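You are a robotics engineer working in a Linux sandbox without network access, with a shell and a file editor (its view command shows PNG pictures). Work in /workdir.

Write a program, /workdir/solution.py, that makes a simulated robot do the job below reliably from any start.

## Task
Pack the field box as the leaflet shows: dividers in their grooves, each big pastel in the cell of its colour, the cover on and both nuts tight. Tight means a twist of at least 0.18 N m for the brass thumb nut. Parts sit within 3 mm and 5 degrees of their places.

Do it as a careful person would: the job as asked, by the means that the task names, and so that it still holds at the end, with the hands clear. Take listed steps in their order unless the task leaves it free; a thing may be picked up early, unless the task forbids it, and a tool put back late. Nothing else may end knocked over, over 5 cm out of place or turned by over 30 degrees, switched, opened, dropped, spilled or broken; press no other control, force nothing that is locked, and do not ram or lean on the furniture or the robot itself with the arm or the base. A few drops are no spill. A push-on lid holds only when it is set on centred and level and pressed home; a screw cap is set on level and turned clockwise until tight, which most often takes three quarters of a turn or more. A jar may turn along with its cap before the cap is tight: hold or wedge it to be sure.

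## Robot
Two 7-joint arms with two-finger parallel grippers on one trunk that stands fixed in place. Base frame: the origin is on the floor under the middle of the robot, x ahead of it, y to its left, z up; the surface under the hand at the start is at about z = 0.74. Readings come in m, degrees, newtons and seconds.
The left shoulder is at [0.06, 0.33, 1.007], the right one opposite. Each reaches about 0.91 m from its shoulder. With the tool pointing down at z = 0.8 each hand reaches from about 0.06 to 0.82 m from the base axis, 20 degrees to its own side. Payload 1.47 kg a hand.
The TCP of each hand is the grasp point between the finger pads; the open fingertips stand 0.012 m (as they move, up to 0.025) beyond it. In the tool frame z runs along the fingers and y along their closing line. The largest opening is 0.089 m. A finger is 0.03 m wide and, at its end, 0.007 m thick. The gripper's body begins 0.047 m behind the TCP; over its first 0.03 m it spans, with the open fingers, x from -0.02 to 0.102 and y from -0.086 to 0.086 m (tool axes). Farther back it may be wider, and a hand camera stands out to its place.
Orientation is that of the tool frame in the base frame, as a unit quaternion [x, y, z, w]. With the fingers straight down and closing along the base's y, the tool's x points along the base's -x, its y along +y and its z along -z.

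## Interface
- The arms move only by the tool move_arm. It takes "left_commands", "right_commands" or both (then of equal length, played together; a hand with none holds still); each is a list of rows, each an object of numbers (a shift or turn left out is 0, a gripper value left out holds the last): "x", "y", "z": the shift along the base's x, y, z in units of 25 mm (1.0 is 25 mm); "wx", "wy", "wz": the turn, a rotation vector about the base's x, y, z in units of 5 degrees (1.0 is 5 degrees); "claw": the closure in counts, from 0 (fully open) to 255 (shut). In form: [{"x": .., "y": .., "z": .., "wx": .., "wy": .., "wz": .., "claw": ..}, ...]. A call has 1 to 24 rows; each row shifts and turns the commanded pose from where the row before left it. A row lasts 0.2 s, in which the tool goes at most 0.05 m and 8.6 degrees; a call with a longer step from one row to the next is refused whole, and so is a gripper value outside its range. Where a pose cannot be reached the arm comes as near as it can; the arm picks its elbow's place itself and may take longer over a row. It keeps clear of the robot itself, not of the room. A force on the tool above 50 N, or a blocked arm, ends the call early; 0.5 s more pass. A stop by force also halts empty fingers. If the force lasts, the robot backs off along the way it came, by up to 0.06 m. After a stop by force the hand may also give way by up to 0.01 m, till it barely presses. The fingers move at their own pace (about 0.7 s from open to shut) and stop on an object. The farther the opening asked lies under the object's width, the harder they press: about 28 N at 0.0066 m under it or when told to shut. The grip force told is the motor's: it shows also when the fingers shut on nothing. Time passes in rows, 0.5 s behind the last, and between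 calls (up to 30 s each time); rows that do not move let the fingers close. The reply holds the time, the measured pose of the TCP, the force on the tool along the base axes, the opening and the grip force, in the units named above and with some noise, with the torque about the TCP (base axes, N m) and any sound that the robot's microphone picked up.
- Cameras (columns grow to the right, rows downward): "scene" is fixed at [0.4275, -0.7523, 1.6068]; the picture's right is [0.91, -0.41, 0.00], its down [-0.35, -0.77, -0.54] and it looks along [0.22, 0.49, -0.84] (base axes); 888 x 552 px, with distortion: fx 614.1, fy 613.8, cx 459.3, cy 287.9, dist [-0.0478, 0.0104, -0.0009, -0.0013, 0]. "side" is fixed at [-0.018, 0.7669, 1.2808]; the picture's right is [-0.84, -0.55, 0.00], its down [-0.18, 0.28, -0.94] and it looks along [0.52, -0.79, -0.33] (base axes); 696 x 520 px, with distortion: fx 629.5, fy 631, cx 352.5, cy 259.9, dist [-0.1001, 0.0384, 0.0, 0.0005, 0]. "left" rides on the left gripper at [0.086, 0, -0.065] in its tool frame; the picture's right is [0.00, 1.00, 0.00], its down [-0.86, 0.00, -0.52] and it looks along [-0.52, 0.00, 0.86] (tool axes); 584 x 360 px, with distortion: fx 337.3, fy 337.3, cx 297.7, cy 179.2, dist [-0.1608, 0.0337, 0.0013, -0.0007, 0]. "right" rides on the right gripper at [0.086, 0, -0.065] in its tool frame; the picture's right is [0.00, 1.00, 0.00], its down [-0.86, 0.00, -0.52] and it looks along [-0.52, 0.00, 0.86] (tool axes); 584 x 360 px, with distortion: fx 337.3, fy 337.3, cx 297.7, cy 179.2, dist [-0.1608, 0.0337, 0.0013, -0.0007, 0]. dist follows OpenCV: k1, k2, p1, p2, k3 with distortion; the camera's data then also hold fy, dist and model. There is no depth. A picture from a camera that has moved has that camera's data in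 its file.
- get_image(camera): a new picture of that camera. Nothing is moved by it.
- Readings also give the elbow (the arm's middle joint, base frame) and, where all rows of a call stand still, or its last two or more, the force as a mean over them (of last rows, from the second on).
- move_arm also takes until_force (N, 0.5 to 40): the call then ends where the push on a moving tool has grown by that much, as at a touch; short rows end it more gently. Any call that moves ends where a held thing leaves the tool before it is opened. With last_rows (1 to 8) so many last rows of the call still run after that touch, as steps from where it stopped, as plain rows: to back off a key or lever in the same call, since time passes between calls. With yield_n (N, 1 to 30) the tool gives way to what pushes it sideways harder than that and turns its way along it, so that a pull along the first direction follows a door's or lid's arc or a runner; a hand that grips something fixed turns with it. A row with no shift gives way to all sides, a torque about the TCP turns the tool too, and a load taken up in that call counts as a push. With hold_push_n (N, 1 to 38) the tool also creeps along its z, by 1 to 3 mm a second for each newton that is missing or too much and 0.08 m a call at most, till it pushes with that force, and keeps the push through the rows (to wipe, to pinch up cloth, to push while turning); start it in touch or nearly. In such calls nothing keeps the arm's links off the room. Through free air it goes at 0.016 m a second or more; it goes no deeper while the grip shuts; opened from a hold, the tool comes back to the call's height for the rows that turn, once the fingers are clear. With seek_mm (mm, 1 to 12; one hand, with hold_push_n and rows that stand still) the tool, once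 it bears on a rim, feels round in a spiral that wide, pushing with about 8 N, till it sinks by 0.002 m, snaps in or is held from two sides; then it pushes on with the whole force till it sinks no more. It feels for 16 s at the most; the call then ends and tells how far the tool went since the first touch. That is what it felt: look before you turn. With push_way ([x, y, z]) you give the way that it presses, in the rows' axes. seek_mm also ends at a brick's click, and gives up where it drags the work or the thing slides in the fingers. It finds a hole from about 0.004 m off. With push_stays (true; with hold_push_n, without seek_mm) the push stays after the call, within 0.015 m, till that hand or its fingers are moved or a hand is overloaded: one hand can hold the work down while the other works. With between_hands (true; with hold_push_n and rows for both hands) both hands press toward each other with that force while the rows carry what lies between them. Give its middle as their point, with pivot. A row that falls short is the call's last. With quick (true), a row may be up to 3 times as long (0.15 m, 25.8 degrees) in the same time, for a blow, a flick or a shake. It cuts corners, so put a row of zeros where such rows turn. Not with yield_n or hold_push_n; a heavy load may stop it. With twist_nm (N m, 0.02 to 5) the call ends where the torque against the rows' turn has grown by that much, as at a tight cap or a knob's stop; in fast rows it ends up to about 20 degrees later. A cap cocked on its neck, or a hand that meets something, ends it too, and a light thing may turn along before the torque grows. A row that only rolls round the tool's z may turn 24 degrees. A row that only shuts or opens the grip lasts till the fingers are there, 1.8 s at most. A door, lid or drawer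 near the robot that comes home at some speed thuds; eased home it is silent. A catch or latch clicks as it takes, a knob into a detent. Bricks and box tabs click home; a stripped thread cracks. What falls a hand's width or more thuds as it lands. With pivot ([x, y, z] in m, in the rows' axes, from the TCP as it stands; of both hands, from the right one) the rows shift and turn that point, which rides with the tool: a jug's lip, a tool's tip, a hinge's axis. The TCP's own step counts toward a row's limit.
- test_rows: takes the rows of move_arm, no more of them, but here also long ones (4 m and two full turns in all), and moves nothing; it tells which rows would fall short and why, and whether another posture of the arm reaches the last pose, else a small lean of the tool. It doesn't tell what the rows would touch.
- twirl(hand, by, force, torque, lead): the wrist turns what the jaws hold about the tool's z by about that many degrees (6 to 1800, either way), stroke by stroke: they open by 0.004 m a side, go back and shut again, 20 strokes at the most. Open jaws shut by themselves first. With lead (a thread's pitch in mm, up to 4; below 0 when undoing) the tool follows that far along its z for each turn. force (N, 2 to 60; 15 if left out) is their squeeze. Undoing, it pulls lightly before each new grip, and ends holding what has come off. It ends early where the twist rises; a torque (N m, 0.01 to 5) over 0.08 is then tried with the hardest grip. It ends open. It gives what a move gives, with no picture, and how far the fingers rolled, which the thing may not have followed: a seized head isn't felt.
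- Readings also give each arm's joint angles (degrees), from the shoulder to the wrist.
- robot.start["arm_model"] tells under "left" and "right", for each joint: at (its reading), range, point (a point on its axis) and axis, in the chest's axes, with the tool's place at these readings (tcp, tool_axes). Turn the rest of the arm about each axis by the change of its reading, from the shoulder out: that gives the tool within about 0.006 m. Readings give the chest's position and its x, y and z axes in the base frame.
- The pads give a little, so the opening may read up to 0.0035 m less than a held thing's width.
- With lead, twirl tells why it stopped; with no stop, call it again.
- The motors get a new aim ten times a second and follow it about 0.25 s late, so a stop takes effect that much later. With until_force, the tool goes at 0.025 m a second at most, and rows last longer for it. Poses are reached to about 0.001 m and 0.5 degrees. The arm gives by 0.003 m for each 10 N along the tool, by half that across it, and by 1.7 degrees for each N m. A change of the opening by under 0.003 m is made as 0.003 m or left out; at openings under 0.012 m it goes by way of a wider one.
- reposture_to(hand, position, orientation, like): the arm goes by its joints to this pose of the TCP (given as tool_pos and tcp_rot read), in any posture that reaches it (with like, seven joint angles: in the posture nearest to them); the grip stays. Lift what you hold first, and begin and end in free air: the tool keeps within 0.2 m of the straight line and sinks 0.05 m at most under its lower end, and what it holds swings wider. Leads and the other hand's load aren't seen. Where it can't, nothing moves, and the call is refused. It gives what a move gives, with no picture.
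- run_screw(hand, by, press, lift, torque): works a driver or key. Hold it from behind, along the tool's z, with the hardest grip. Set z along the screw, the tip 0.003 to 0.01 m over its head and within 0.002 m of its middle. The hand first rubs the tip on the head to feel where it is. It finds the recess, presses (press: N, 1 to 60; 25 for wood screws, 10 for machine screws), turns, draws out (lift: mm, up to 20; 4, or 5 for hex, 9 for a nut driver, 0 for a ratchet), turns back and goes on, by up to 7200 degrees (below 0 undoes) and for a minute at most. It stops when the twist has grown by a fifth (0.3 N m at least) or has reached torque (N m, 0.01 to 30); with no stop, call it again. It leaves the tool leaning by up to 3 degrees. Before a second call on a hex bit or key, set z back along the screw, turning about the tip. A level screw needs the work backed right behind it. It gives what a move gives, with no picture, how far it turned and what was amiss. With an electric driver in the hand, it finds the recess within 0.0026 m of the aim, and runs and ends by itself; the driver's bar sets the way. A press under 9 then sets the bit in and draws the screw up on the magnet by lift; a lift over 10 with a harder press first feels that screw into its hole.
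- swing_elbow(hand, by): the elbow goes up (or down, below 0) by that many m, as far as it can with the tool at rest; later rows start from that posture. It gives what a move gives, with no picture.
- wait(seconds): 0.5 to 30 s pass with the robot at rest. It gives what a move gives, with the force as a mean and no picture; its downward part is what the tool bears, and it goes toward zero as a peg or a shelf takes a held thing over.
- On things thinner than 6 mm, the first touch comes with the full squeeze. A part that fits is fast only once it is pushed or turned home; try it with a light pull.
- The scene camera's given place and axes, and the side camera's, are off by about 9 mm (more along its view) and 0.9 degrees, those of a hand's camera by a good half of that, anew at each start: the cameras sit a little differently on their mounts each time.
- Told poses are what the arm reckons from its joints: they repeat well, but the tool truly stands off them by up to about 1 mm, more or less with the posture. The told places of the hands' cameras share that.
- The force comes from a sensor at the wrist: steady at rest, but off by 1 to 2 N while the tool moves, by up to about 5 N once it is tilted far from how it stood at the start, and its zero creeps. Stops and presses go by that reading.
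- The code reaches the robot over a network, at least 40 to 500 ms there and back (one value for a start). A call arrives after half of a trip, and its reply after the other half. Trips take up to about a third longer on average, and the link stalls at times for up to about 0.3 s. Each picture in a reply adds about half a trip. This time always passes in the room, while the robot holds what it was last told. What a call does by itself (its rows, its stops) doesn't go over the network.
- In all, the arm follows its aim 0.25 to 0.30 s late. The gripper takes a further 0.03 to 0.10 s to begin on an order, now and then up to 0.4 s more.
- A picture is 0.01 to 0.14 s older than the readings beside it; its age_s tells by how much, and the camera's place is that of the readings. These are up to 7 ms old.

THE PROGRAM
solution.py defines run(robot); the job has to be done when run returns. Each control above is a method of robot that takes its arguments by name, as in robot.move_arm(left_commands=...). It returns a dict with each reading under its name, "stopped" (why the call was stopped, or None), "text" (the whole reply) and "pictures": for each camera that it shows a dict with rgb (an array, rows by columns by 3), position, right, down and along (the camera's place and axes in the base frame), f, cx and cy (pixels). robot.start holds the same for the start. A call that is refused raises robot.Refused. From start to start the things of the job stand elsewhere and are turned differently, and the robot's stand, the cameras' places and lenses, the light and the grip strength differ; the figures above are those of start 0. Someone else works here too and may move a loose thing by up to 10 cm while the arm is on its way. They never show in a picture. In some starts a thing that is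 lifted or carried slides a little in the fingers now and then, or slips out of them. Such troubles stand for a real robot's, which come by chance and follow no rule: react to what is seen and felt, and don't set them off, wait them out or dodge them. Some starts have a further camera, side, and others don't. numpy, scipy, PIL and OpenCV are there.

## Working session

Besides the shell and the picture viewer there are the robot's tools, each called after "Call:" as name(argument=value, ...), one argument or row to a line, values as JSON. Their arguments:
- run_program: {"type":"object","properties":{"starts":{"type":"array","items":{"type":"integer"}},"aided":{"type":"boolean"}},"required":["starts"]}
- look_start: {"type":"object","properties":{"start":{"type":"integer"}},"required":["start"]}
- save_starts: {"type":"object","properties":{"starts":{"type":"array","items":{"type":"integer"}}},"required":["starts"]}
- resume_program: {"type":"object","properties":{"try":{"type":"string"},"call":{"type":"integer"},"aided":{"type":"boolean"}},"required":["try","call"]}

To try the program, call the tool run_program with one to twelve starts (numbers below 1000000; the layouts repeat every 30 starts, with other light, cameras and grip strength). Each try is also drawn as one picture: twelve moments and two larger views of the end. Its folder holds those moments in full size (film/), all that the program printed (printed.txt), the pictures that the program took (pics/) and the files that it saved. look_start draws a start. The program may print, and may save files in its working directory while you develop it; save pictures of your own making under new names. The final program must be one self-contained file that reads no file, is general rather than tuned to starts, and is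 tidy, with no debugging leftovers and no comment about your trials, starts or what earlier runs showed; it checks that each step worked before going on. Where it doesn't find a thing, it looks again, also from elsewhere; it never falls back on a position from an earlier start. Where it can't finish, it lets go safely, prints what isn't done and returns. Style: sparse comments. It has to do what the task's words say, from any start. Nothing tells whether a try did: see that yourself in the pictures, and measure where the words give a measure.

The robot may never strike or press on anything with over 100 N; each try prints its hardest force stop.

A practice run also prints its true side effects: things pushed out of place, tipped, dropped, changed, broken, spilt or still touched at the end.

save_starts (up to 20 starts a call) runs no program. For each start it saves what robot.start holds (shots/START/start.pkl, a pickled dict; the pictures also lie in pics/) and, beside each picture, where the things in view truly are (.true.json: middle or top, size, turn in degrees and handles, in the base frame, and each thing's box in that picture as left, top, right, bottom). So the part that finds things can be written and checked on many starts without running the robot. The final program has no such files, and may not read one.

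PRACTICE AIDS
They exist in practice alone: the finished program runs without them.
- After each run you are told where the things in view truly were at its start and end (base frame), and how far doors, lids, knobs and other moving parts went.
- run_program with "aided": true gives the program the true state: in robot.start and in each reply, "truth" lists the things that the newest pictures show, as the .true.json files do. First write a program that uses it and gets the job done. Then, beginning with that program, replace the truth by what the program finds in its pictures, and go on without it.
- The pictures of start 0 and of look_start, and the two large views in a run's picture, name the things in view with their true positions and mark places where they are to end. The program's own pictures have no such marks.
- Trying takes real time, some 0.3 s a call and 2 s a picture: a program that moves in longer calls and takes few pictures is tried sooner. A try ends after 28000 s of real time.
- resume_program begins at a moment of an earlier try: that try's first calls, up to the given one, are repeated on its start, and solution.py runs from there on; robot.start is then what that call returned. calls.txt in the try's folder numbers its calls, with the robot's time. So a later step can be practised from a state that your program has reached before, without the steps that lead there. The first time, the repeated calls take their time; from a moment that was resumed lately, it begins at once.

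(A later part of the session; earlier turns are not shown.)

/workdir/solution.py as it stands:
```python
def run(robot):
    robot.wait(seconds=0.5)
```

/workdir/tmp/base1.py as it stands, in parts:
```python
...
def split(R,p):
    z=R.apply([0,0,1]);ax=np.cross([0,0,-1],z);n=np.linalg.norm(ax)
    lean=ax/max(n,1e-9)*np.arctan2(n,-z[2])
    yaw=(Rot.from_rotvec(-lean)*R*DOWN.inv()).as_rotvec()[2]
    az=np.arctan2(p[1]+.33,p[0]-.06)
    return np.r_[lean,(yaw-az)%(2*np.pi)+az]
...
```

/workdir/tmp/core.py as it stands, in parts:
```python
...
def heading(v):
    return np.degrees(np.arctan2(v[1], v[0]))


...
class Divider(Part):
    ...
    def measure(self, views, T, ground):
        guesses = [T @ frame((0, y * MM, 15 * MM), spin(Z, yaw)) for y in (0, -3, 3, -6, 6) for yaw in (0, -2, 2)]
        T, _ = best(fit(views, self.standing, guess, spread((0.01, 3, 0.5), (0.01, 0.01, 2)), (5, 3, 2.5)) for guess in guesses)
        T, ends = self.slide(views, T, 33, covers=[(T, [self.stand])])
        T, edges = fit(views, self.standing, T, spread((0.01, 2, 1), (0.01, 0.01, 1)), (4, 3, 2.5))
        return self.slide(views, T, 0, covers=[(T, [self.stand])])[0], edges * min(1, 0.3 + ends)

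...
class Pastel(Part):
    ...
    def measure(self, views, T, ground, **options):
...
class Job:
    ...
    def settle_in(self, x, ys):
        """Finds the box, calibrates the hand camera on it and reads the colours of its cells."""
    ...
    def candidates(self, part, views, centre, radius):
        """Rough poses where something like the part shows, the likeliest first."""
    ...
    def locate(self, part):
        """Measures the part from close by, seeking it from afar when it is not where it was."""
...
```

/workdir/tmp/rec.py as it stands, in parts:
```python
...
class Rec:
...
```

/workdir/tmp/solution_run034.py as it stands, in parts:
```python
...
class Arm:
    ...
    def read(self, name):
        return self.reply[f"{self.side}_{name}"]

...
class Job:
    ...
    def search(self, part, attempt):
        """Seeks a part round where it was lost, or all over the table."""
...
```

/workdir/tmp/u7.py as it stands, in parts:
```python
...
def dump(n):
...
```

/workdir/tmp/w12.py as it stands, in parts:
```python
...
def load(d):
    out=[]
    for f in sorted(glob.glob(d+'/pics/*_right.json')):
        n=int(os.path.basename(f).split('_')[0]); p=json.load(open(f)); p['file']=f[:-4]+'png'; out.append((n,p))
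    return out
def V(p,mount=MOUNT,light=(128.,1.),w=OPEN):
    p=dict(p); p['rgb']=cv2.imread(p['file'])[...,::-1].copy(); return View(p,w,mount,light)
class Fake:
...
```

```bash
cd /workdir; cp tmp/solution_run034.py solution.py; cd runs; python3 - <<'E'
import re,glob,numpy as np,collections
rows=[]
for f in sorted(glob.glob('/workdir/runs/03[23]_*/log.txt')):
    for blk in open(f).read().split('\n== ')[1:]:
        if 'pastel' not in blk.split('\n')[0]: continue
        loc=re.search(r'located .*?tilt(\d+)',blk); ch=re.search(r'chose (\S+) (\[.*?\]) rel \[(.*?)\|(.*?)\]',blk); h=re.search(r'held .*?ERR\((.*?) y\S+ tilt(\d+)',blk)
        w=re.search(r'r grip 0.0 -> (\S+)',blk)
        p=re.search(r'in place (\w+) pastel (\w+) \[(.*?)\|(.*?)\] (\S+)\s+OFF\((.*?) y(\S+)\) ERR\((.*?) y\S+ tilt(\d+)',blk)
        if loc and ch and h and p:
            rows.append((p[1],int(loc[1]),ch[3],ch[4],float(w[1]),int(h[2]),int(p[9]),p[6],p[2]))
print(len(rows))
print('located tilt',sorted(collections.Counter(r[1] for r in rows).items()))
print('held tilt',sorted(collections.Counter(r[5] for r in rows).items()))
for r in sorted(rows,key=lambda r:(r[1]>0,r[5]))[::2]: print(*r,sep=' | ')
E
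```

```text
160
located tilt [(0, 127), (4, 2), (5, 1), (6, 2), (7, 2), (9, 1), (10, 1), (17, 2), (19, 4), (21, 1), (23, 2), (24, 2), (25, 1), (28, 1), (29, 2), (31, 1), (71, 1), (101, 1), (149, 1), (151, 1), (175, 2), (176, 1), (179, 1)]
held tilt [(0, 70), (1, 37), (2, 11), (3, 5), (4, 3), (5, 4), (6, 5), (7, 3), (8, 1), (10, 2), (11, 2), (12, 1), (13, 1), (22, 1), (23, 1), (25, 2), (27, 1), (29, 2), (71, 1), (99, 1), (149, 1), (152, 1), (174, 1), (175, 2), (179, 1)]
green | 0 | -1.8 0.0 23.8 | 0.0 -18.0 0.0 | 22.4 | 0 | 0 | 2.0 -4.0 0.0 | False
red | 0 | -1.8 0.0 23.8 | 0.0 -18.0 0.0 | 22.0 | 0 | 0 | -1.5 1.4 0.4 | False
blue | 0 | -1.8 0.0 23.8 | 0.0 -18.0 0.0 | 22.8 | 0 | 27 | 4.0 -1.0 0.0 | False
orange | 0 | -1.8 0.0 23.8 | 0.0 -18.0 0.0 | 22.8 | 0 | 26 | 2.4 2.7 1.6 | False
teal | 0 | -1.8 0.0 23.8 | 0.0 -18.0 0.0 | 22.3 | 0 | 0 | -2.0 2.0 0.0 | False
orange | 0 | -1.8 0.0 23.8 | 0.0 -18.0 0.0 | 22.9 | 0 | 0 | 0.8 -0.4 0.8 | False
teal | 0 | -1.8 0.0 23.8 | 0.0 -18.0 0.0 | 22.4 | 0 | 28 | 1.0 -1.0 1.0 | False
yellow | 0 | -0.6 0.0 23.4 | 0.0 -6.0 0.0 | 22.4 | 0 | 0 | -2.2 -3.6 -0.3 | False
teal | 0 | -1.8 0.0 23.8 | 0.0 -18.0 0.0 | 22.3 | 0 | 0 | 1.0 1.0 0.0 | True
red | 0 | -1.8 0.0 23.8 | 0.0 -18.0 0.0 | 22.0 | 0 | 29 | 3.0 2.4 0.1 | False
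purple | 0 | -1.8 0.0 23.8 | 0.0 -18.0 0.0 | 22.0 | 0 | 0 | 0.0 2.0 0.0 | False
brown | 0 | -1.8 0.0 23.8 | 0.0 -18.0 0.0 | 22.7 | 0 | 28 | -0.7 -2.3 1.4 | False
teal | 0 | -1.8 0.0 23.8 | 0.0 -18.0 0.0 | 22.3 | 0 | 0 | -3.0 1.0 0.0 | False
yellow | 0 | -1.8 0.0 23.8 | 0.0 -18.0 0.0 | 22.3 | 0 | 0 | -1.8 -1.2 0.4 | False
green | 0 | -1.8 0.0 23.8 | 0.0 -18.0 0.0 | 22.3 | 0 | 0 | -1.0 3.0 0.0 | False
purple | 0 | -1.8 0.0 23.8 | 0.0 -18.0 0.0 | 22.1 | 0 | 0 | 1.0 3.0 0.0 | False
brown | 0 | -1.8 0.0 23.8 | 0.0 -18.0 0.0 | 22.8 | 0 | 28 | -1.4 -0.8 1.2 | False
teal | 0 | -1.8 0.0 23.8 | 0.0 -18.0 0.0 | 22.4 | 0 | 0 | 1.0 2.0 0.0 | False
brown | 0 | -1.8 0.0 23.8 | 0.0 -18.0 0.0 | 22.7 | 0 | 28 | -1.1 -0.8 2.1 | False
purple | 0 | -1.8 0.0 23.8 | 0.0 -18.0 0.0 | 22.0 | 0 | 0 | 0.0 3.0 0.0 | False
teal | 0 | -1.8 0.0 23.8 | 0.0 -18.0 0.0 | 22.4 | 0 | 0 | 1.0 -1.0 0.0 | True
red | 0 | -1.8 0.0 23.8 | 0.0 -18.0 0.0 | 22.0 | 0 | 0 | 5.2 -0.4 0.8 | False
teal | 0 | -1.8 0.0 23.8 | 0.0 -18.0 0.0 | 22.5 | 0 | 28 | 2.0 0.0 1.0 | False
green | 0 | -1.8 0.0 23.8 | 0.0 -18.0 0.0 | 22.5 | 0 | 30 | 1.0 -2.0 0.0 | False
orange | 0 | -1.8 0.0 23.8 | 0.0 -18.0 0.0 | 22.8 | 0 | 0 | 0.4 1.4 2.7 | True
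blue | 0 | -1.8 0.0 23.8 | 0.0 -18.0 0.0 | 22.6 | 0 | 0 | 1.0 1.0 0.0 | False
green | 0 | -1.2 0.0 23.7 | 0.0 -12.0 0.0 | 22.4 | 0 | 30 | 1.0 1.0 0.0 | True
purple | 0 | -1.8 0.0 23.8 | 0.0 -18.0 0.0 | 22.0 | 0 | 0 | 0.0 3.0 0.0 | False
red | 0 | -1.8 0.0 23.8 | 0.0 -18.0 0.0 | 22.0 | 0 | 0 | 3.4 -2.5 0.9 | False
blue | 0 | -1.8 0.0 23.8 | 0.0 -18.0 0.0 | 22.7 | 0 | 0 | -0.0 1.0 0.0 | False
yellow | 0 | -1.8 0.0 23.8 | 0.0 -18.0 0.0 | 22.4 | 0 | 0 | 0.1 1.6 0.2 | False
teal | 0 | -1.8 0.0 23.8 | 0.0 -18.0 0.0 | 22.4 | 0 | 0 | 1.0 1.0 0.0 | False
purple | 0 | -1.8 0.0 23.8 | 0.0 -18.0 0.0 | 22.0 | 0 | 0 | -1.0 3.0 0.0 | False
brown | 0 | -1.8 0.0 23.8 | 0.0 -18.0 0.0 | 22.7 | 0 | 28 | -1.3 -1.5 1.3 | False
teal | 0 | -1.8 0.0 23.8 | 0.0 -18.0 0.0 | 22.4 | 0 | 0 | 2.0 0.0 0.0 | False
teal | 0 | -1.8 0.0 23.8 | 0.0 -18.0 0.0 | 22.4 | 1 | 28 | 0.0 -2.0 1.0 | False
green | 0 | -1.8 0.0 23.8 | 0.0 -18.0 0.0 | 22.3 | 1 | 30 | 1.0 2.0 0.0 | False
green | 0 | -1.8 0.0 23.8 | 0.0 -18.0 0.0 | 22.4 | 1 | 30 | 0.0 -3.0 0.0 | False
purple | 0 | -1.8 0.0 23.8 | 0.0 -18.0 0.0 | 22.0 | 1 | 0 | 0.0 2.0 0.0 | False
purple | 0 | -1.8 0.0 23.8 | 0.0 -18.0 0.0 | 22.1 | 1 | 0 | -0.0 2.0 0.0 | False
green | 0 | -1.8 0.0 23.8 | 0.0 -18.0 0.0 | 22.3 | 1 | 30 | 0.0 2.0 0.0 | False
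brown | 0 | -1.8 0.0 23.8 | 0.0 -18.0 0.0 | 22.9 | 1 | 28 | -0.8 -0.7 1.3 | True
yellow | 0 | -1.8 0.0 23.8 | 0.0 -18.0 0.0 | 22.3 | 1 | 0 | -0.0 -0.3 0.7 | True
teal | 0 | -1.8 0.0 23.8 | 0.0 -18.0 0.0 | 22.6 | 1 | 0 | 1.0 2.0 0.0 | False
red | 0 | -1.8 0.0 23.8 | 0.0 -18.0 0.0 | 21.8 | 1 | 0 | -1.3 1.9 -1.0 | False
brown | 0 | -1.8 0.0 23.8 | 0.0 -18.0 0.0 | 22.9 | 1 | 28 | -0.4 -1.5 1.5 | False
yellow | 0 | -1.2 0.0 23.7 | 0.0 -12.0 0.0 | 22.3 | 1 | 0 | -0.7 0.5 0.1 | False
yellow | 0 | -1.8 0.0 23.8 | 0.0 -18.0 0.0 | 22.4 | 1 | 0 | -0.9 1.9 1.1 | False
yellow | 0 | -1.8 0.0 23.8 | 0.0 -18.0 0.0 | 22.3 | 1 | 0 | -1.9 -2.8 0.0 | False
orange | 0 | -1.8 0.0 23.8 | 0.0 -18.0 0.0 | 22.8 | 1 | 0 | 4.1 -1.5 0.7 | False
brown | 0 | -1.8 0.0 23.8 | 0.0 -18.0 0.0 | 22.8 | 1 | 0 | 0.6 2.9 1.5 | False
blue | 0 | -1.8 0.0 23.8 | 0.0 -18.0 0.0 | 22.8 | 1 | 27 | 2.0 -2.0 0.0 | False
teal | 0 | -1.8 0.0 23.8 | 0.0 -18.0 0.0 | 22.4 | 1 | 0 | -2.0 2.0 0.0 | False
red | 0 | -1.8 0.0 23.8 | 0.0 -18.0 0.0 | 22.0 | 1 | 29 | 2.7 -0.9 -0.3 | False
green | 0 | -1.8 0.0 23.8 | 0.0 -18.0 0.0 | 22.3 | 2 | 30 | 1.0 -3.0 0.0 | False
brown | 0 | -1.8 0.0 23.8 | 0.0 -18.0 0.0 | 22.9 | 2 | 28 | -1.0 -1.9 0.9 | False
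red | 0 | -1.8 0.0 23.8 | 0.0 -18.0 0.0 | 21.9 | 2 | 29 | -0.8 3.6 1.9 | False
red | 0 | -1.2 0.0 23.7 | 0.0 -12.0 0.0 | 22.2 | 2 | 0 | 3.9 -0.5 2.5 | False
blue | 0 | -1.8 0.0 23.8 | 0.0 -18.0 0.0 | 22.7 | 3 | 0 | 0.0 0.0 0.0 | True
red | 0 | -1.8 0.0 23.8 | 0.0 -18.0 0.0 | 21.9 | 3 | 0 | 5.3 -2.9 1.3 | False
yellow | 0 | -1.8 0.0 23.8 | 0.0 -18.0 0.0 | 22.4 | 4 | 0 | -0.5 -5.0 0.7 | False
green | 0 | -1.8 0.0 23.8 | 0.0 -18.0 0.0 | 22.6 | 5 | 30 | -1.0 2.0 0.0 | True
orange | 0 | -1.8 0.0 23.8 | 0.0 -18.0 0.0 | 22.8 | 5 | 0 | 2.3 -3.2 1.5 | False
brown | 0 | -1.8 0.0 23.8 | 0.0 -18.0 0.0 | 22.8 | 6 | 28 | -1.1 -3.1 0.3 | False
yellow | 19 | 0.8 0.0 23.5 | 0.0 8.0 0.0 | 22.4 | 2 | 28 | -0.9 -3.9 0.5 | False
red | 4 | -1.8 0.0 23.8 | 0.0 -18.0 0.0 | 22.0 | 4 | 29 | -1.2 1.4 1.7 | False
yellow | 6 | -1.8 0.0 23.8 | 0.0 -18.0 0.0 | 22.3 | 6 | 28 | -0.8 1.7 1.1 | False
green | 17 | -1.8 0.0 23.8 | 0.0 -18.0 0.0 | 22.0 | 6 | 28 | 1.0 -2.0 1.0 | False
blue | 19 | -1.8 0.0 23.8 | 0.0 -18.0 0.0 | 22.3 | 7 | 0 | -1.0 2.0 0.0 | False
green | 17 | -1.8 0.0 23.8 | 0.0 -18.0 0.0 | 22.0 | 8 | 0 | -1.0 2.0 0.0 | True
green | 24 | -1.8 0.0 23.8 | 0.0 -18.0 0.0 | 22.1 | 10 | 28 | -0.0 2.0 1.0 | True
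yellow | 19 | 0.8 0.0 23.5 | 0.0 8.0 0.0 | 21.9 | 11 | 0 | 0.0 4.7 2.3 | False
orange | 19 | -8.8 0.0 23.8 | 0.0 -18.0 0.0 | 21.8 | 13 | 0 | 2.8 1.2 1.1 | False
blue | 24 | -1.8 0.0 23.8 | 0.0 -18.0 0.0 | 22.8 | 23 | 0 | 2.0 0.0 0.0 | False
red | 25 | -1.8 0.0 23.8 | 0.0 -18.0 0.0 | 22.4 | 25 | 29 | 1.0 -4.1 -0.6 | False
red | 29 | -1.8 0.0 23.8 | 0.0 -18.0 0.0 | 22.5 | 29 | 0 | 1.4 1.7 0.7 | True
blue | 71 | -1.2 0.0 23.7 | 0.0 -12.0 0.0 | 21.2 | 71 | 106 | -4.0 2.0 1.0 | False
green | 149 | -1.8 0.0 23.8 | 0.0 -18.0 0.0 | 22.8 | 149 | 179 | 0.0 1.0 0.0 | True
orange | 175 | -1.8 0.0 23.8 | 0.0 -18.0 0.0 | 22.8 | 174 | 151 | 4.3 -0.6 0.3 | False
orange | 175 | -1.8 0.0 23.8 | 0.0 -18.0 0.0 | 22.7 | 175 | 151 | 3.4 -0.4 0.3 | False
```

```bash
cd /workdir/runs; awk '/== nut/{p=1} p' 033_start122/log.txt | cut -c1-420; sed -n '/def goals/,/def choose/p' ../src/g_job.py
```

```text
== nut call 687 t=1126 real=2287
  located nut (500.5 -396.6 748.4 y-175.5 p-22.0 t22.0)  ERR(-0.5 -0.6 -1.6 y23.5 tilt23)
  chose 2.28 [489.2 -397.5 768.1|0.6 -8.0 4.5] rel [-3.1 0.0 22.5|0.0 14.0 0.0] (0.025500000000000002, 0.038, False, 0.0) [-16  -4  17 147   5  25  -9]
    697 r grip 0.0 -> 24.0 F [0.1, -0.2, 1.1] z 768.9
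    702 r feel [541.9 -360.4 780.4|13.9 0.1 -89.7] e [0.2 0.5 3.1] [-0.1  0.3  0.3] F [0.6, 0.0, 2.4] w 24.0 TOUCH 
    703 r grip 38.0 -> 38.4 F [0.7, 0.1, 2.0] z 780.4
== nut call 704 t=1159 real=2338
   sight nut strayed 2 views to 138 r 0.03 (541.8 -364.4 757.6 y-0.0 p-0.0 t0.0)  ERR(-0.2 -0.4 -0.4 y22.0 tilt0) cpu 1
  located nut (541.8 -364.4 757.6 y-0.0 p-0.0 t0.0)  ERR(-0.2 -0.4 -0.4 y22.0 tilt0)
  chose 0.00 [541.8 -364.4 778.3|0.0 0.0 -0.0] rel [0.0 0.0 20.6|0.0 0.0 0.0] (0.025500000000000002, 0.038, True, 0.0) [ -6  23   8 106 -19  52 104]
    715 r grip 0.0 -> 24.0 F [-0.1, -0.2, 1.1] z 778.7
   held [0.3 -0.1 -0.0|0.0 -0.0 -0.0] 0.92  ERR(0.4 -0.5 -2.1 y22.7 tilt0)
   stud [0.3 0.2 -0.0|-0.0 0.0 -0.0] 0.95
    721 steered [-0.1 -0.1] 833.1
    724 r feel [730.9 -300.2 824.1|0.1 -0.2 -15.3] e [-0.1  0.  11.2] [-0.1  0.  -0. ] F [-0.7, -0.3, 1.2] w 24.0 TOUCH 
    725 r grip 38.0 -> 38.4 F [0.1, 0.1, 1.1] z 824.1
      728 twirl None t=1245 [0.73, -0.3, 0.8239] [ 0 50  4 66 -3 64 19] ['fingers rolled: 720.0', 'strokes: 6']
      730 twirl None t=1297 [0.7293, -0.3002, 0.8219] [ 1 48  0 69  0 61 17] ['fingers rolled: 720.0', 'strokes: 6']
      732 twirl None t=1349 [0.7302, -0.3004, 0.8212] [ 2 49  0 68  0 62 17] ['fingers rolled: 720.0', 'strokes: 6']
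      734 twirl the twist at the wrist rose to the torque asked for t=1362 [0.7306, -0.3005, 0.8197] [ 4 49 -2 68  2 62 28] ['fingers rolled: 10.0', 'strokes: 2']
    735 r grip 34.0 -> 33.3 F [-0.1, 0.2, 0.4] z 819.7
  in place nut True [-0.5 -0.4 0.2|-0.1 0.4 -0.0] 0.91  OFF(-0.3 -0.2 0.0 y39) ERR(-0.1 -0.4 -1.0 y-39.3 tilt0)
== nut call 740 t=1370 real=2729
  located nut (465.9 -164.8 746.1 y0.0 p-0.0 t0.0)  ERR(-0.1 0.2 -0.9 y40.0 tilt0)
  chose 0.00 [465.9 -164.8 766.7|-0.0 0.0 15.0] rel [0.0 0.0 20.6|0.0 0.0 0.0] (0.025500000000000002, 0.038, True, 0.0) [ 17   3  14 137 -14  29  44]
    750 r grip 0.0 -> 25.6 F [-0.1, 0.6, 0.8] z 767.3
   held [-0.1 -0.0 0.0|-0.0 0.0 0.0] 0.92  ERR(-0.7 -0.6 -3.1 y-34.6 tilt0)
   stud [0.1 -0.7 -0.0|-0.0 0.0 0.0] 0.95
    757 steered [0.3 0.2] 832.8
    758 r feel [731.4 -100.7 830.1|-0.0 -0.1 -0.1] e [-0.1  0.1  2.1] [0. 0. 0.] F [-1.0, 0.3, 0.7] w 25.6 TOUCH 
    761 steered [-0.  -0.1] 832.9
    764 r feel [730.4 -101.1 823.5|-0.1 0.0 -0.6] e [-0.2 -0.3 10.5] [-0.1  0.1 -0. ] F [-0.3, -0.2, -0.1] w 25.6 TOUCH 
    765 r grip 38.0 -> 38.4 F [0.0, 0.3, 0.6] z 824.0
      768 twirl None t=1461 [0.7308, -0.101, 0.8235] [17 63  3 43 -2 74 20] ['fingers rolled: 720.0', 'strokes: 6']
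      770 twirl None t=1513 [0.7307, -0.101, 0.8224] [17 62  2 44 -1 73 19] ['fingers rolled: 720.0', 'strokes: 6']
      772 twirl the twist at the wrist rose to the torque asked for t=1572 [0.7311, -0.1011, 0.8206] [17 62  2 45 -1 72 19] ['fingers rolled: 682.0', 'strokes: 7']
    773 r grip 34.0 -> 34.4 F [0.3, 0.6, 0.4] z 820.6
  in place nut True [-0.6 -0.2 0.2|-0.2 0.1 0.0] 0.90  OFF(-0.1 -0.3 0.0 y21) ERR(0.7 -0.2 -1.0 y-21.3 tilt0)
END t=1578 cpu=146 []
    def goals(self, part, tool):
        """The poses of the part at its place that a hand holding it like this can reach."""
        poses = [turned(self.box @ part.target, flip) for flip in part.flips]
        return [T for T in poses if reachable(T @ tool) and reachable(shifted(T @ tool, 25 * MM * Z))]

    def goal(self, part, tool):
        poses = self.goals(part, tool) or [turned(self.box @ part.target, flip) for flip in part.flips]
        return min(poses, key=lambda T: abs(swivel(T @ tool) + 20))

    def choose(self, part):
```

```bash
cd /workdir/tmp; cat > w14.py <<'E'
from rec import *
import glob,collections
ORDER=['green','teal','blue','purple','yellow','orange','red','brown']
D=[]
for d in sorted(glob.glob('/workdir/runs/03[23]_*')):
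    R=Rec(os.path.basename(d))
    for e in R.r['events']:
        if e['kind']=='placed' and 'pastel' in e['name'] and e['T'] is not None:
            tr={}
            for i in (e['view']-1,e['view']): tr.update({t['name']:t for t in R.r['views'][i]['truth'] or []})
            t=tr.get('big '+e['name'])
            b=[[x for x in v['truth'] or [] if x['name']=='walnut field box'] for v in R.r['views'][:e['view']+1]]
            b=[x[0] for x in b if x][-1]
            if t is None: continue
            D.append(dict(run=os.path.basename(d),view=e['view'],c=e['name'].split()[0],T=e['T'],box=e['box'],t=t,b=b))
pickle.dump(D,open('placed.pkl','wb'))
for c in ORDER:
    for flip in (0,1):
        S=[d for d in D if d['c']==c and (abs(d['t']['yaw'])>90)==flip]
        if not S: continue
        e=np.array([(d['T'][:3,3]-d['box'][:3,3])-(np.array(d['t']['centre'])-d['b']['centre']) for d in S])[:,:2]*1e3
        print(c,flip,len(S),e.mean(0).round(2),e.std(0).round(2),S[0]['t']['size'])
e=np.array([d['box'][:3,3]-d['b']['centre'] for d in D])*1e3; print('box',e.mean(0),e.std(0))
E
python3 w14.py
```

```text
green 0 32 [-0.18 -0.02] [0.36 0.46] [0.06, 0.023, 0.02]
green 1 26 [-0.04 -0.22] [0.51 0.51] [0.06, 0.023, 0.02]
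teal 0 57 [-0.05  0.04] [0.43 0.45] [0.059, 0.022, 0.02]
teal 1 6 [-0.3  0. ] [0.32 0.38] [0.059, 0.022, 0.02]
blue 0 57 [-0.21  0.06] [0.53 0.48] [0.06, 0.023, 0.02]
blue 1 7 [-0.07 -0.52] [0.27 0.35] [0.06, 0.023, 0.02]
purple 0 62 [-0.49  0.02] [0.41 0.51] [0.059, 0.022, 0.02]
purple 1 4 [-0.12 -0.03] [0.09 0.34] [0.059, 0.022, 0.02]
yellow 0 39 [-0.24 -0.15] [0.45 0.39] [0.06, 0.023, 0.02]
yellow 1 31 [-0.09 -0.22] [0.44 0.55] [0.06, 0.023, 0.02]
orange 0 33 [-0.82 -0.12] [0.37 0.5 ] [0.06, 0.023, 0.02]
orange 1 31 [ 0.59 -0.03] [0.79 0.45] [0.06, 0.023, 0.02]
red 0 51 [-0.84 -0.24] [0.51 0.58] [0.06, 0.022, 0.02]
red 1 21 [ 0.16 -0.01] [0.43 0.35] [0.06, 0.022, 0.02]
brown 0 66 [0.15 0.19] [0.52 0.6 ] [0.059, 0.023, 0.02]
brown 1 5 [-0.78 -0.65] [0.12 0.55] [0.059, 0.023, 0.02]
box [-0.21981771 -0.12045712  6.92669533] [0.4922363  0.65712674 0.73362063]
```

```bash
cd /workdir; cat > tmp/w15.py <<'E'
from w12 import *
import core
d='/workdir/runs/'+sys.argv[1]
pics=[x for x in load(d) if x[0]>0]
J=Job(Fake(pics)); it=iter(pics); seen=[]
def look(*a,**k):
    n,p=next(it); seen.append(n); return V(p,J.mount,J.light)
J.look=look
J.settle_in(0.63,(-0.55,-0.25,0.05))
print('light',J.light,seen)
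def O(T): return None if T is None else (np.round(T[:3,3]*1e3,1).tolist(),round(heading(T[:3,0]),1))
for p in J.parts: print(p.name,O(p.pose))
_s=J.sight
def sight(p,views,c,r):
    ok=_s(p,views,c,r)
    if p is J.long[0]:
        print('sight',seen[-len(views):],r,p.strayed is not None,ok,O(p.pose))
        if p.strayed is None:
            for T,s in J.candidates(p,views,c,r)[:3]:
                S,q=p.measure(views,T,J.ground); print('    cand',O(T),round(s,2),O(S),round(q,2))
    return ok
J.sight=sight
for _ in range(2):
    try: J.locate(J.long[0]); break
    except Trouble as t: print(t); J.recover=None
print(seen)
ims=[cv2.imread(dict(pics)[n]['file']) for n in (seen[1],*seen[12:15])]
cv2.imwrite('/workdir/tmp/m.png',np.vstack([np.hstack(ims[:2]),np.hstack(ims[2:])]))
E
cd tmp; python3 w15.py 034_start219
```

```text
light (array([130.2342 , 114.78672, 106.98265], dtype=float32), np.float32(1.067241)) [6, 9, 11, 14, 16, 19, 21, 24, 26, 29, 31, 34]
cover ([741.9, 55.3, 756.8], np.float64(-0.2))
green pastel ([618.9, -536.1, 761.3], np.float64(73.3))
teal pastel ([767.6, -369.1, 761.3], np.float64(-0.6))
blue pastel ([767.4, -483.2, 761.3], np.float64(0.4))
purple pastel ([689.4, -429.3, 761.3], np.float64(171.6))
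yellow pastel ([507.6, -429.0, 760.3], np.float64(0.7))
orange pastel ([768.2, -539.2, 761.3], np.float64(-0.7))
red pastel ([668.0, -369.2, 761.3], np.float64(-0.6))
brown pastel ([768.1, -426.2, 761.3], np.float64(0.5))
long divider ([598.0, -199.2, 775.3], np.float64(89.9))
short divider ([613.7, 61.2, 773.4], np.float64(89.9))
short divider ([555.5, 61.4, 773.5], np.float64(89.8))
short divider ([567.9, -459.1, 775.9], np.float64(90.0))
nut ([459.5, 39.8, 747.1], np.float64(0.0))
nut ([501.1, -200.8, 752.6], np.float64(-176.6))
sight [40, 42] 0.03 False False ([598.0, -199.2, 775.3], np.float64(89.9))
    cand ([599.5, -212.8, 761.8], np.float64(88.0)) 0.85 ([598.2, -199.5, 776.3], np.float64(89.9)) 0.81
    cand ([620.5, -218.8, 761.8], np.float64(64.0)) 0.17 ([626.7, -212.3, 776.7], np.float64(64.4)) 0.14
    cand ([481.0, -316.3, 761.8], np.float64(0.0)) -1.0 ([473.4, -319.3, 776.7], np.float64(0.0)) 0.03
sight [40, 42] 0.13 False True ([598.3, -155.6, 776.3], np.float64(90.0))
    cand ([600.0, -212.3, 761.8], np.float64(88.0)) 0.86 ([598.2, -199.5, 776.3], np.float64(89.9)) 0.81
    cand ([600.0, -152.3, 761.8], np.float64(92.0)) 0.62 ([598.3, -155.6, 776.3], np.float64(90.0)) 0.6
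    cand ([597.0, -245.3, 761.8], np.float64(92.0)) 0.62 ([598.2, -243.4, 776.4], np.float64(89.9)) 0.45
sight [45, 47] 0.03 False False ([598.3, -155.6, 776.3], np.float64(90.0))
    cand ([620.7, -175.1, 761.8], np.float64(120.0)) 0.21 ([626.8, -179.5, 776.9], np.float64(121.6)) 0.13
    cand ([626.7, -164.6, 761.8], np.float64(124.0)) 0.21 ([644.0, -186.7, 776.2], np.float64(121.9)) 0.19
    cand ([575.7, -175.1, 761.8], np.float64(60.0)) 0.15 ([581.0, -178.9, 777.4], np.float64(60.5)) 0.08
sight [45, 47] 0.13 False True ([597.9, -243.5, 775.6], np.float64(89.9))
    cand ([598.7, -246.6, 761.8], np.float64(88.0)) 0.7 ([597.9, -243.5, 775.6], np.float64(89.9)) 0.67
    cand ([597.2, -245.1, 761.8], np.float64(92.0)) 0.66 ([597.9, -243.5, 775.6], np.float64(89.9)) 0.67
    cand ([511.7, -110.1, 761.8], np.float64(92.0)) 0.55 ([513.2, -109.8, 777.1], np.float64(89.8)) 0.15
sight [50, 52] 0.03 False False ([597.9, -243.5, 775.6], np.float64(89.9))
    cand ([596.3, -218.1, 761.8], np.float64(92.0)) 0.9 ([598.1, -199.6, 775.7], np.float64(90.0)) 0.81
    cand ([600.8, -215.1, 761.8], np.float64(88.0)) 0.89 ([598.1, -199.6, 775.7], np.float64(90.0)) 0.81
    cand ([621.8, -225.6, 761.8], np.float64(60.0)) 0.2 ([640.1, -208.9, 776.4], np.float64(57.7)) 0.14
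sight [50, 52] 0.13 False False ([597.9, -243.5, 775.6], np.float64(89.9))
    cand ([596.8, -219.1, 761.8], np.float64(92.0)) 0.9 ([598.1, -199.6, 775.7], np.float64(90.0)) 0.81
    cand ([599.8, -216.1, 761.8], np.float64(88.0)) 0.87 ([598.1, -199.6, 775.7], np.float64(90.0)) 0.81
    cand ([511.3, -285.1, 761.8], np.float64(88.0)) 0.47 ([512.9, -316.9, 779.8], np.float64(89.8)) 0.19
sight [55, 57, 60] 0.5 False True ([597.9, -214.0, 776.0], np.float64(89.9))
    cand ([600.1, -213.6, 761.8], np.float64(92.0)) 0.83 ([598.0, -199.6, 776.4], np.float64(89.9)) 0.87
    cand ([838.4, -148.0, 761.8], np.float64(88.0)) 0.75 ([832.4, -167.3, 776.7], np.float64(88.8)) 0.18
    cand ([841.8, 114.5, 761.8], np.float64(88.0)) 0.65 ([845.8, 108.6, 776.7], np.float64(87.6)) 0.22
sight [63, 65] 0.03 False False ([597.9, -214.0, 776.0], np.float64(89.9))
    cand ([597.9, -215.5, 761.8], np.float64(92.0)) 0.84 ([598.6, -200.0, 775.7], np.float64(89.9)) 0.83
    cand ([620.4, -224.5, 761.8], np.float64(64.0)) 0.19 ([629.3, -219.7, 777.1], np.float64(61.8)) 0.15
    cand ([578.4, -230.5, 761.8], np.float64(116.0)) 0.15 ([600.2, -257.7, 775.8], np.float64(118.1)) 0.06
sight [63, 65] 0.13 False True ([598.7, -156.1, 775.6], np.float64(89.9))
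    cand ([596.9, -215.0, 761.8], np.float64(92.0)) 0.84 ([598.6, -200.0, 775.7], np.float64(89.9)) 0.83
    cand ([599.9, -243.5, 761.8], np.float64(88.0)) 0.68 ([598.5, -247.3, 775.7], np.float64(89.9)) 0.39
    cand ([503.9, -284.0, 761.8], np.float64(88.0)) 0.51 ([510.4, -274.8, 775.8], np.float64(90.6)) 0.16
sight [68, 70] 0.03 False False ([598.7, -156.1, 775.6], np.float64(89.9))
    cand ([627.1, -165.1, 761.8], np.float64(124.0)) 0.21 ([643.1, -185.3, 777.5], np.float64(122.1)) 0.19
    cand ([622.6, -174.1, 761.8], np.float64(120.0)) 0.2 ([636.0, -190.5, 776.8], np.float64(119.9)) 0.16
    cand ([576.1, -175.6, 761.8], np.float64(60.0)) 0.15 ([581.4, -179.7, 776.9], np.float64(62.1)) 0.08
sight [68, 70] 0.13 False True ([598.4, -244.1, 775.8], np.float64(89.8))
    cand ([599.1, -247.1, 761.8], np.float64(88.0)) 0.69 ([598.4, -244.1, 775.8], np.float64(89.8)) 0.67
    cand ([597.6, -247.1, 761.8], np.float64(92.0)) 0.65 ([598.4, -244.1, 775.8], np.float64(89.8)) 0.67
    cand ([512.1, -112.1, 761.8], np.float64(92.0)) 0.56 ([513.8, -133.4, 777.1], np.float64(89.8)) 0.17
sight [73, 75] 0.03 False False ([598.4, -244.1, 775.8], np.float64(89.8))
    cand ([596.8, -217.2, 761.8], np.float64(92.0)) 0.9 ([598.6, -200.1, 775.9], np.float64(89.9)) 0.79
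    cand ([601.3, -215.7, 761.8], np.float64(88.0)) 0.89 ([598.6, -200.1, 775.9], np.float64(89.9)) 0.79
    cand ([622.3, -226.2, 761.8], np.float64(60.0)) 0.2 ([640.6, -209.4, 776.9], np.float64(57.6)) 0.16
sight [73, 75] 0.13 False False ([598.4, -244.1, 775.8], np.float64(89.8))
    cand ([597.3, -219.7, 761.8], np.float64(92.0)) 0.9 ([598.6, -200.1, 775.9], np.float64(89.9)) 0.79
    cand ([600.3, -215.2, 761.8], np.float64(88.0)) 0.88 ([598.6, -200.1, 775.9], np.float64(89.9)) 0.79
    cand ([511.8, -285.7, 761.8], np.float64(88.0)) 0.47 ([513.7, -277.1, 777.8], np.float64(89.8)) 0.22
sight [78, 80, 82] 0.5 False False None
    cand ([596.6, -213.6, 761.8], np.float64(88.0)) 0.82 ([598.9, -200.5, 775.1], np.float64(90.0)) 0.84
    cand ([600.1, -151.4, 761.8], np.float64(88.0)) 0.61 ([598.6, -156.3, 776.0], np.float64(90.1)) 0.53
    cand ([596.6, -248.1, 761.8], np.float64(88.0)) 0.6 ([598.7, -243.6, 776.2], np.float64(90.0)) 0.49
sight [78, 80, 82] 0.5 True False None
it is not in sight
sight [88, 90, 93] 0.17 True True ([597.1, -199.4, 774.9], np.float64(89.5))
sight [96, 98] 0.03 True True ([598.0, -199.6, 776.0], np.float64(89.9))
[6, 9, 11, 14, 16, 19, 21, 24, 26, 29, 31, 34, 40, 42, 45, 47, 50, 52, 55, 57, 60, 63, 65, 68, 70, 73, 75, 78, 80, 82, 88, 90, 93, 96, 98]
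```

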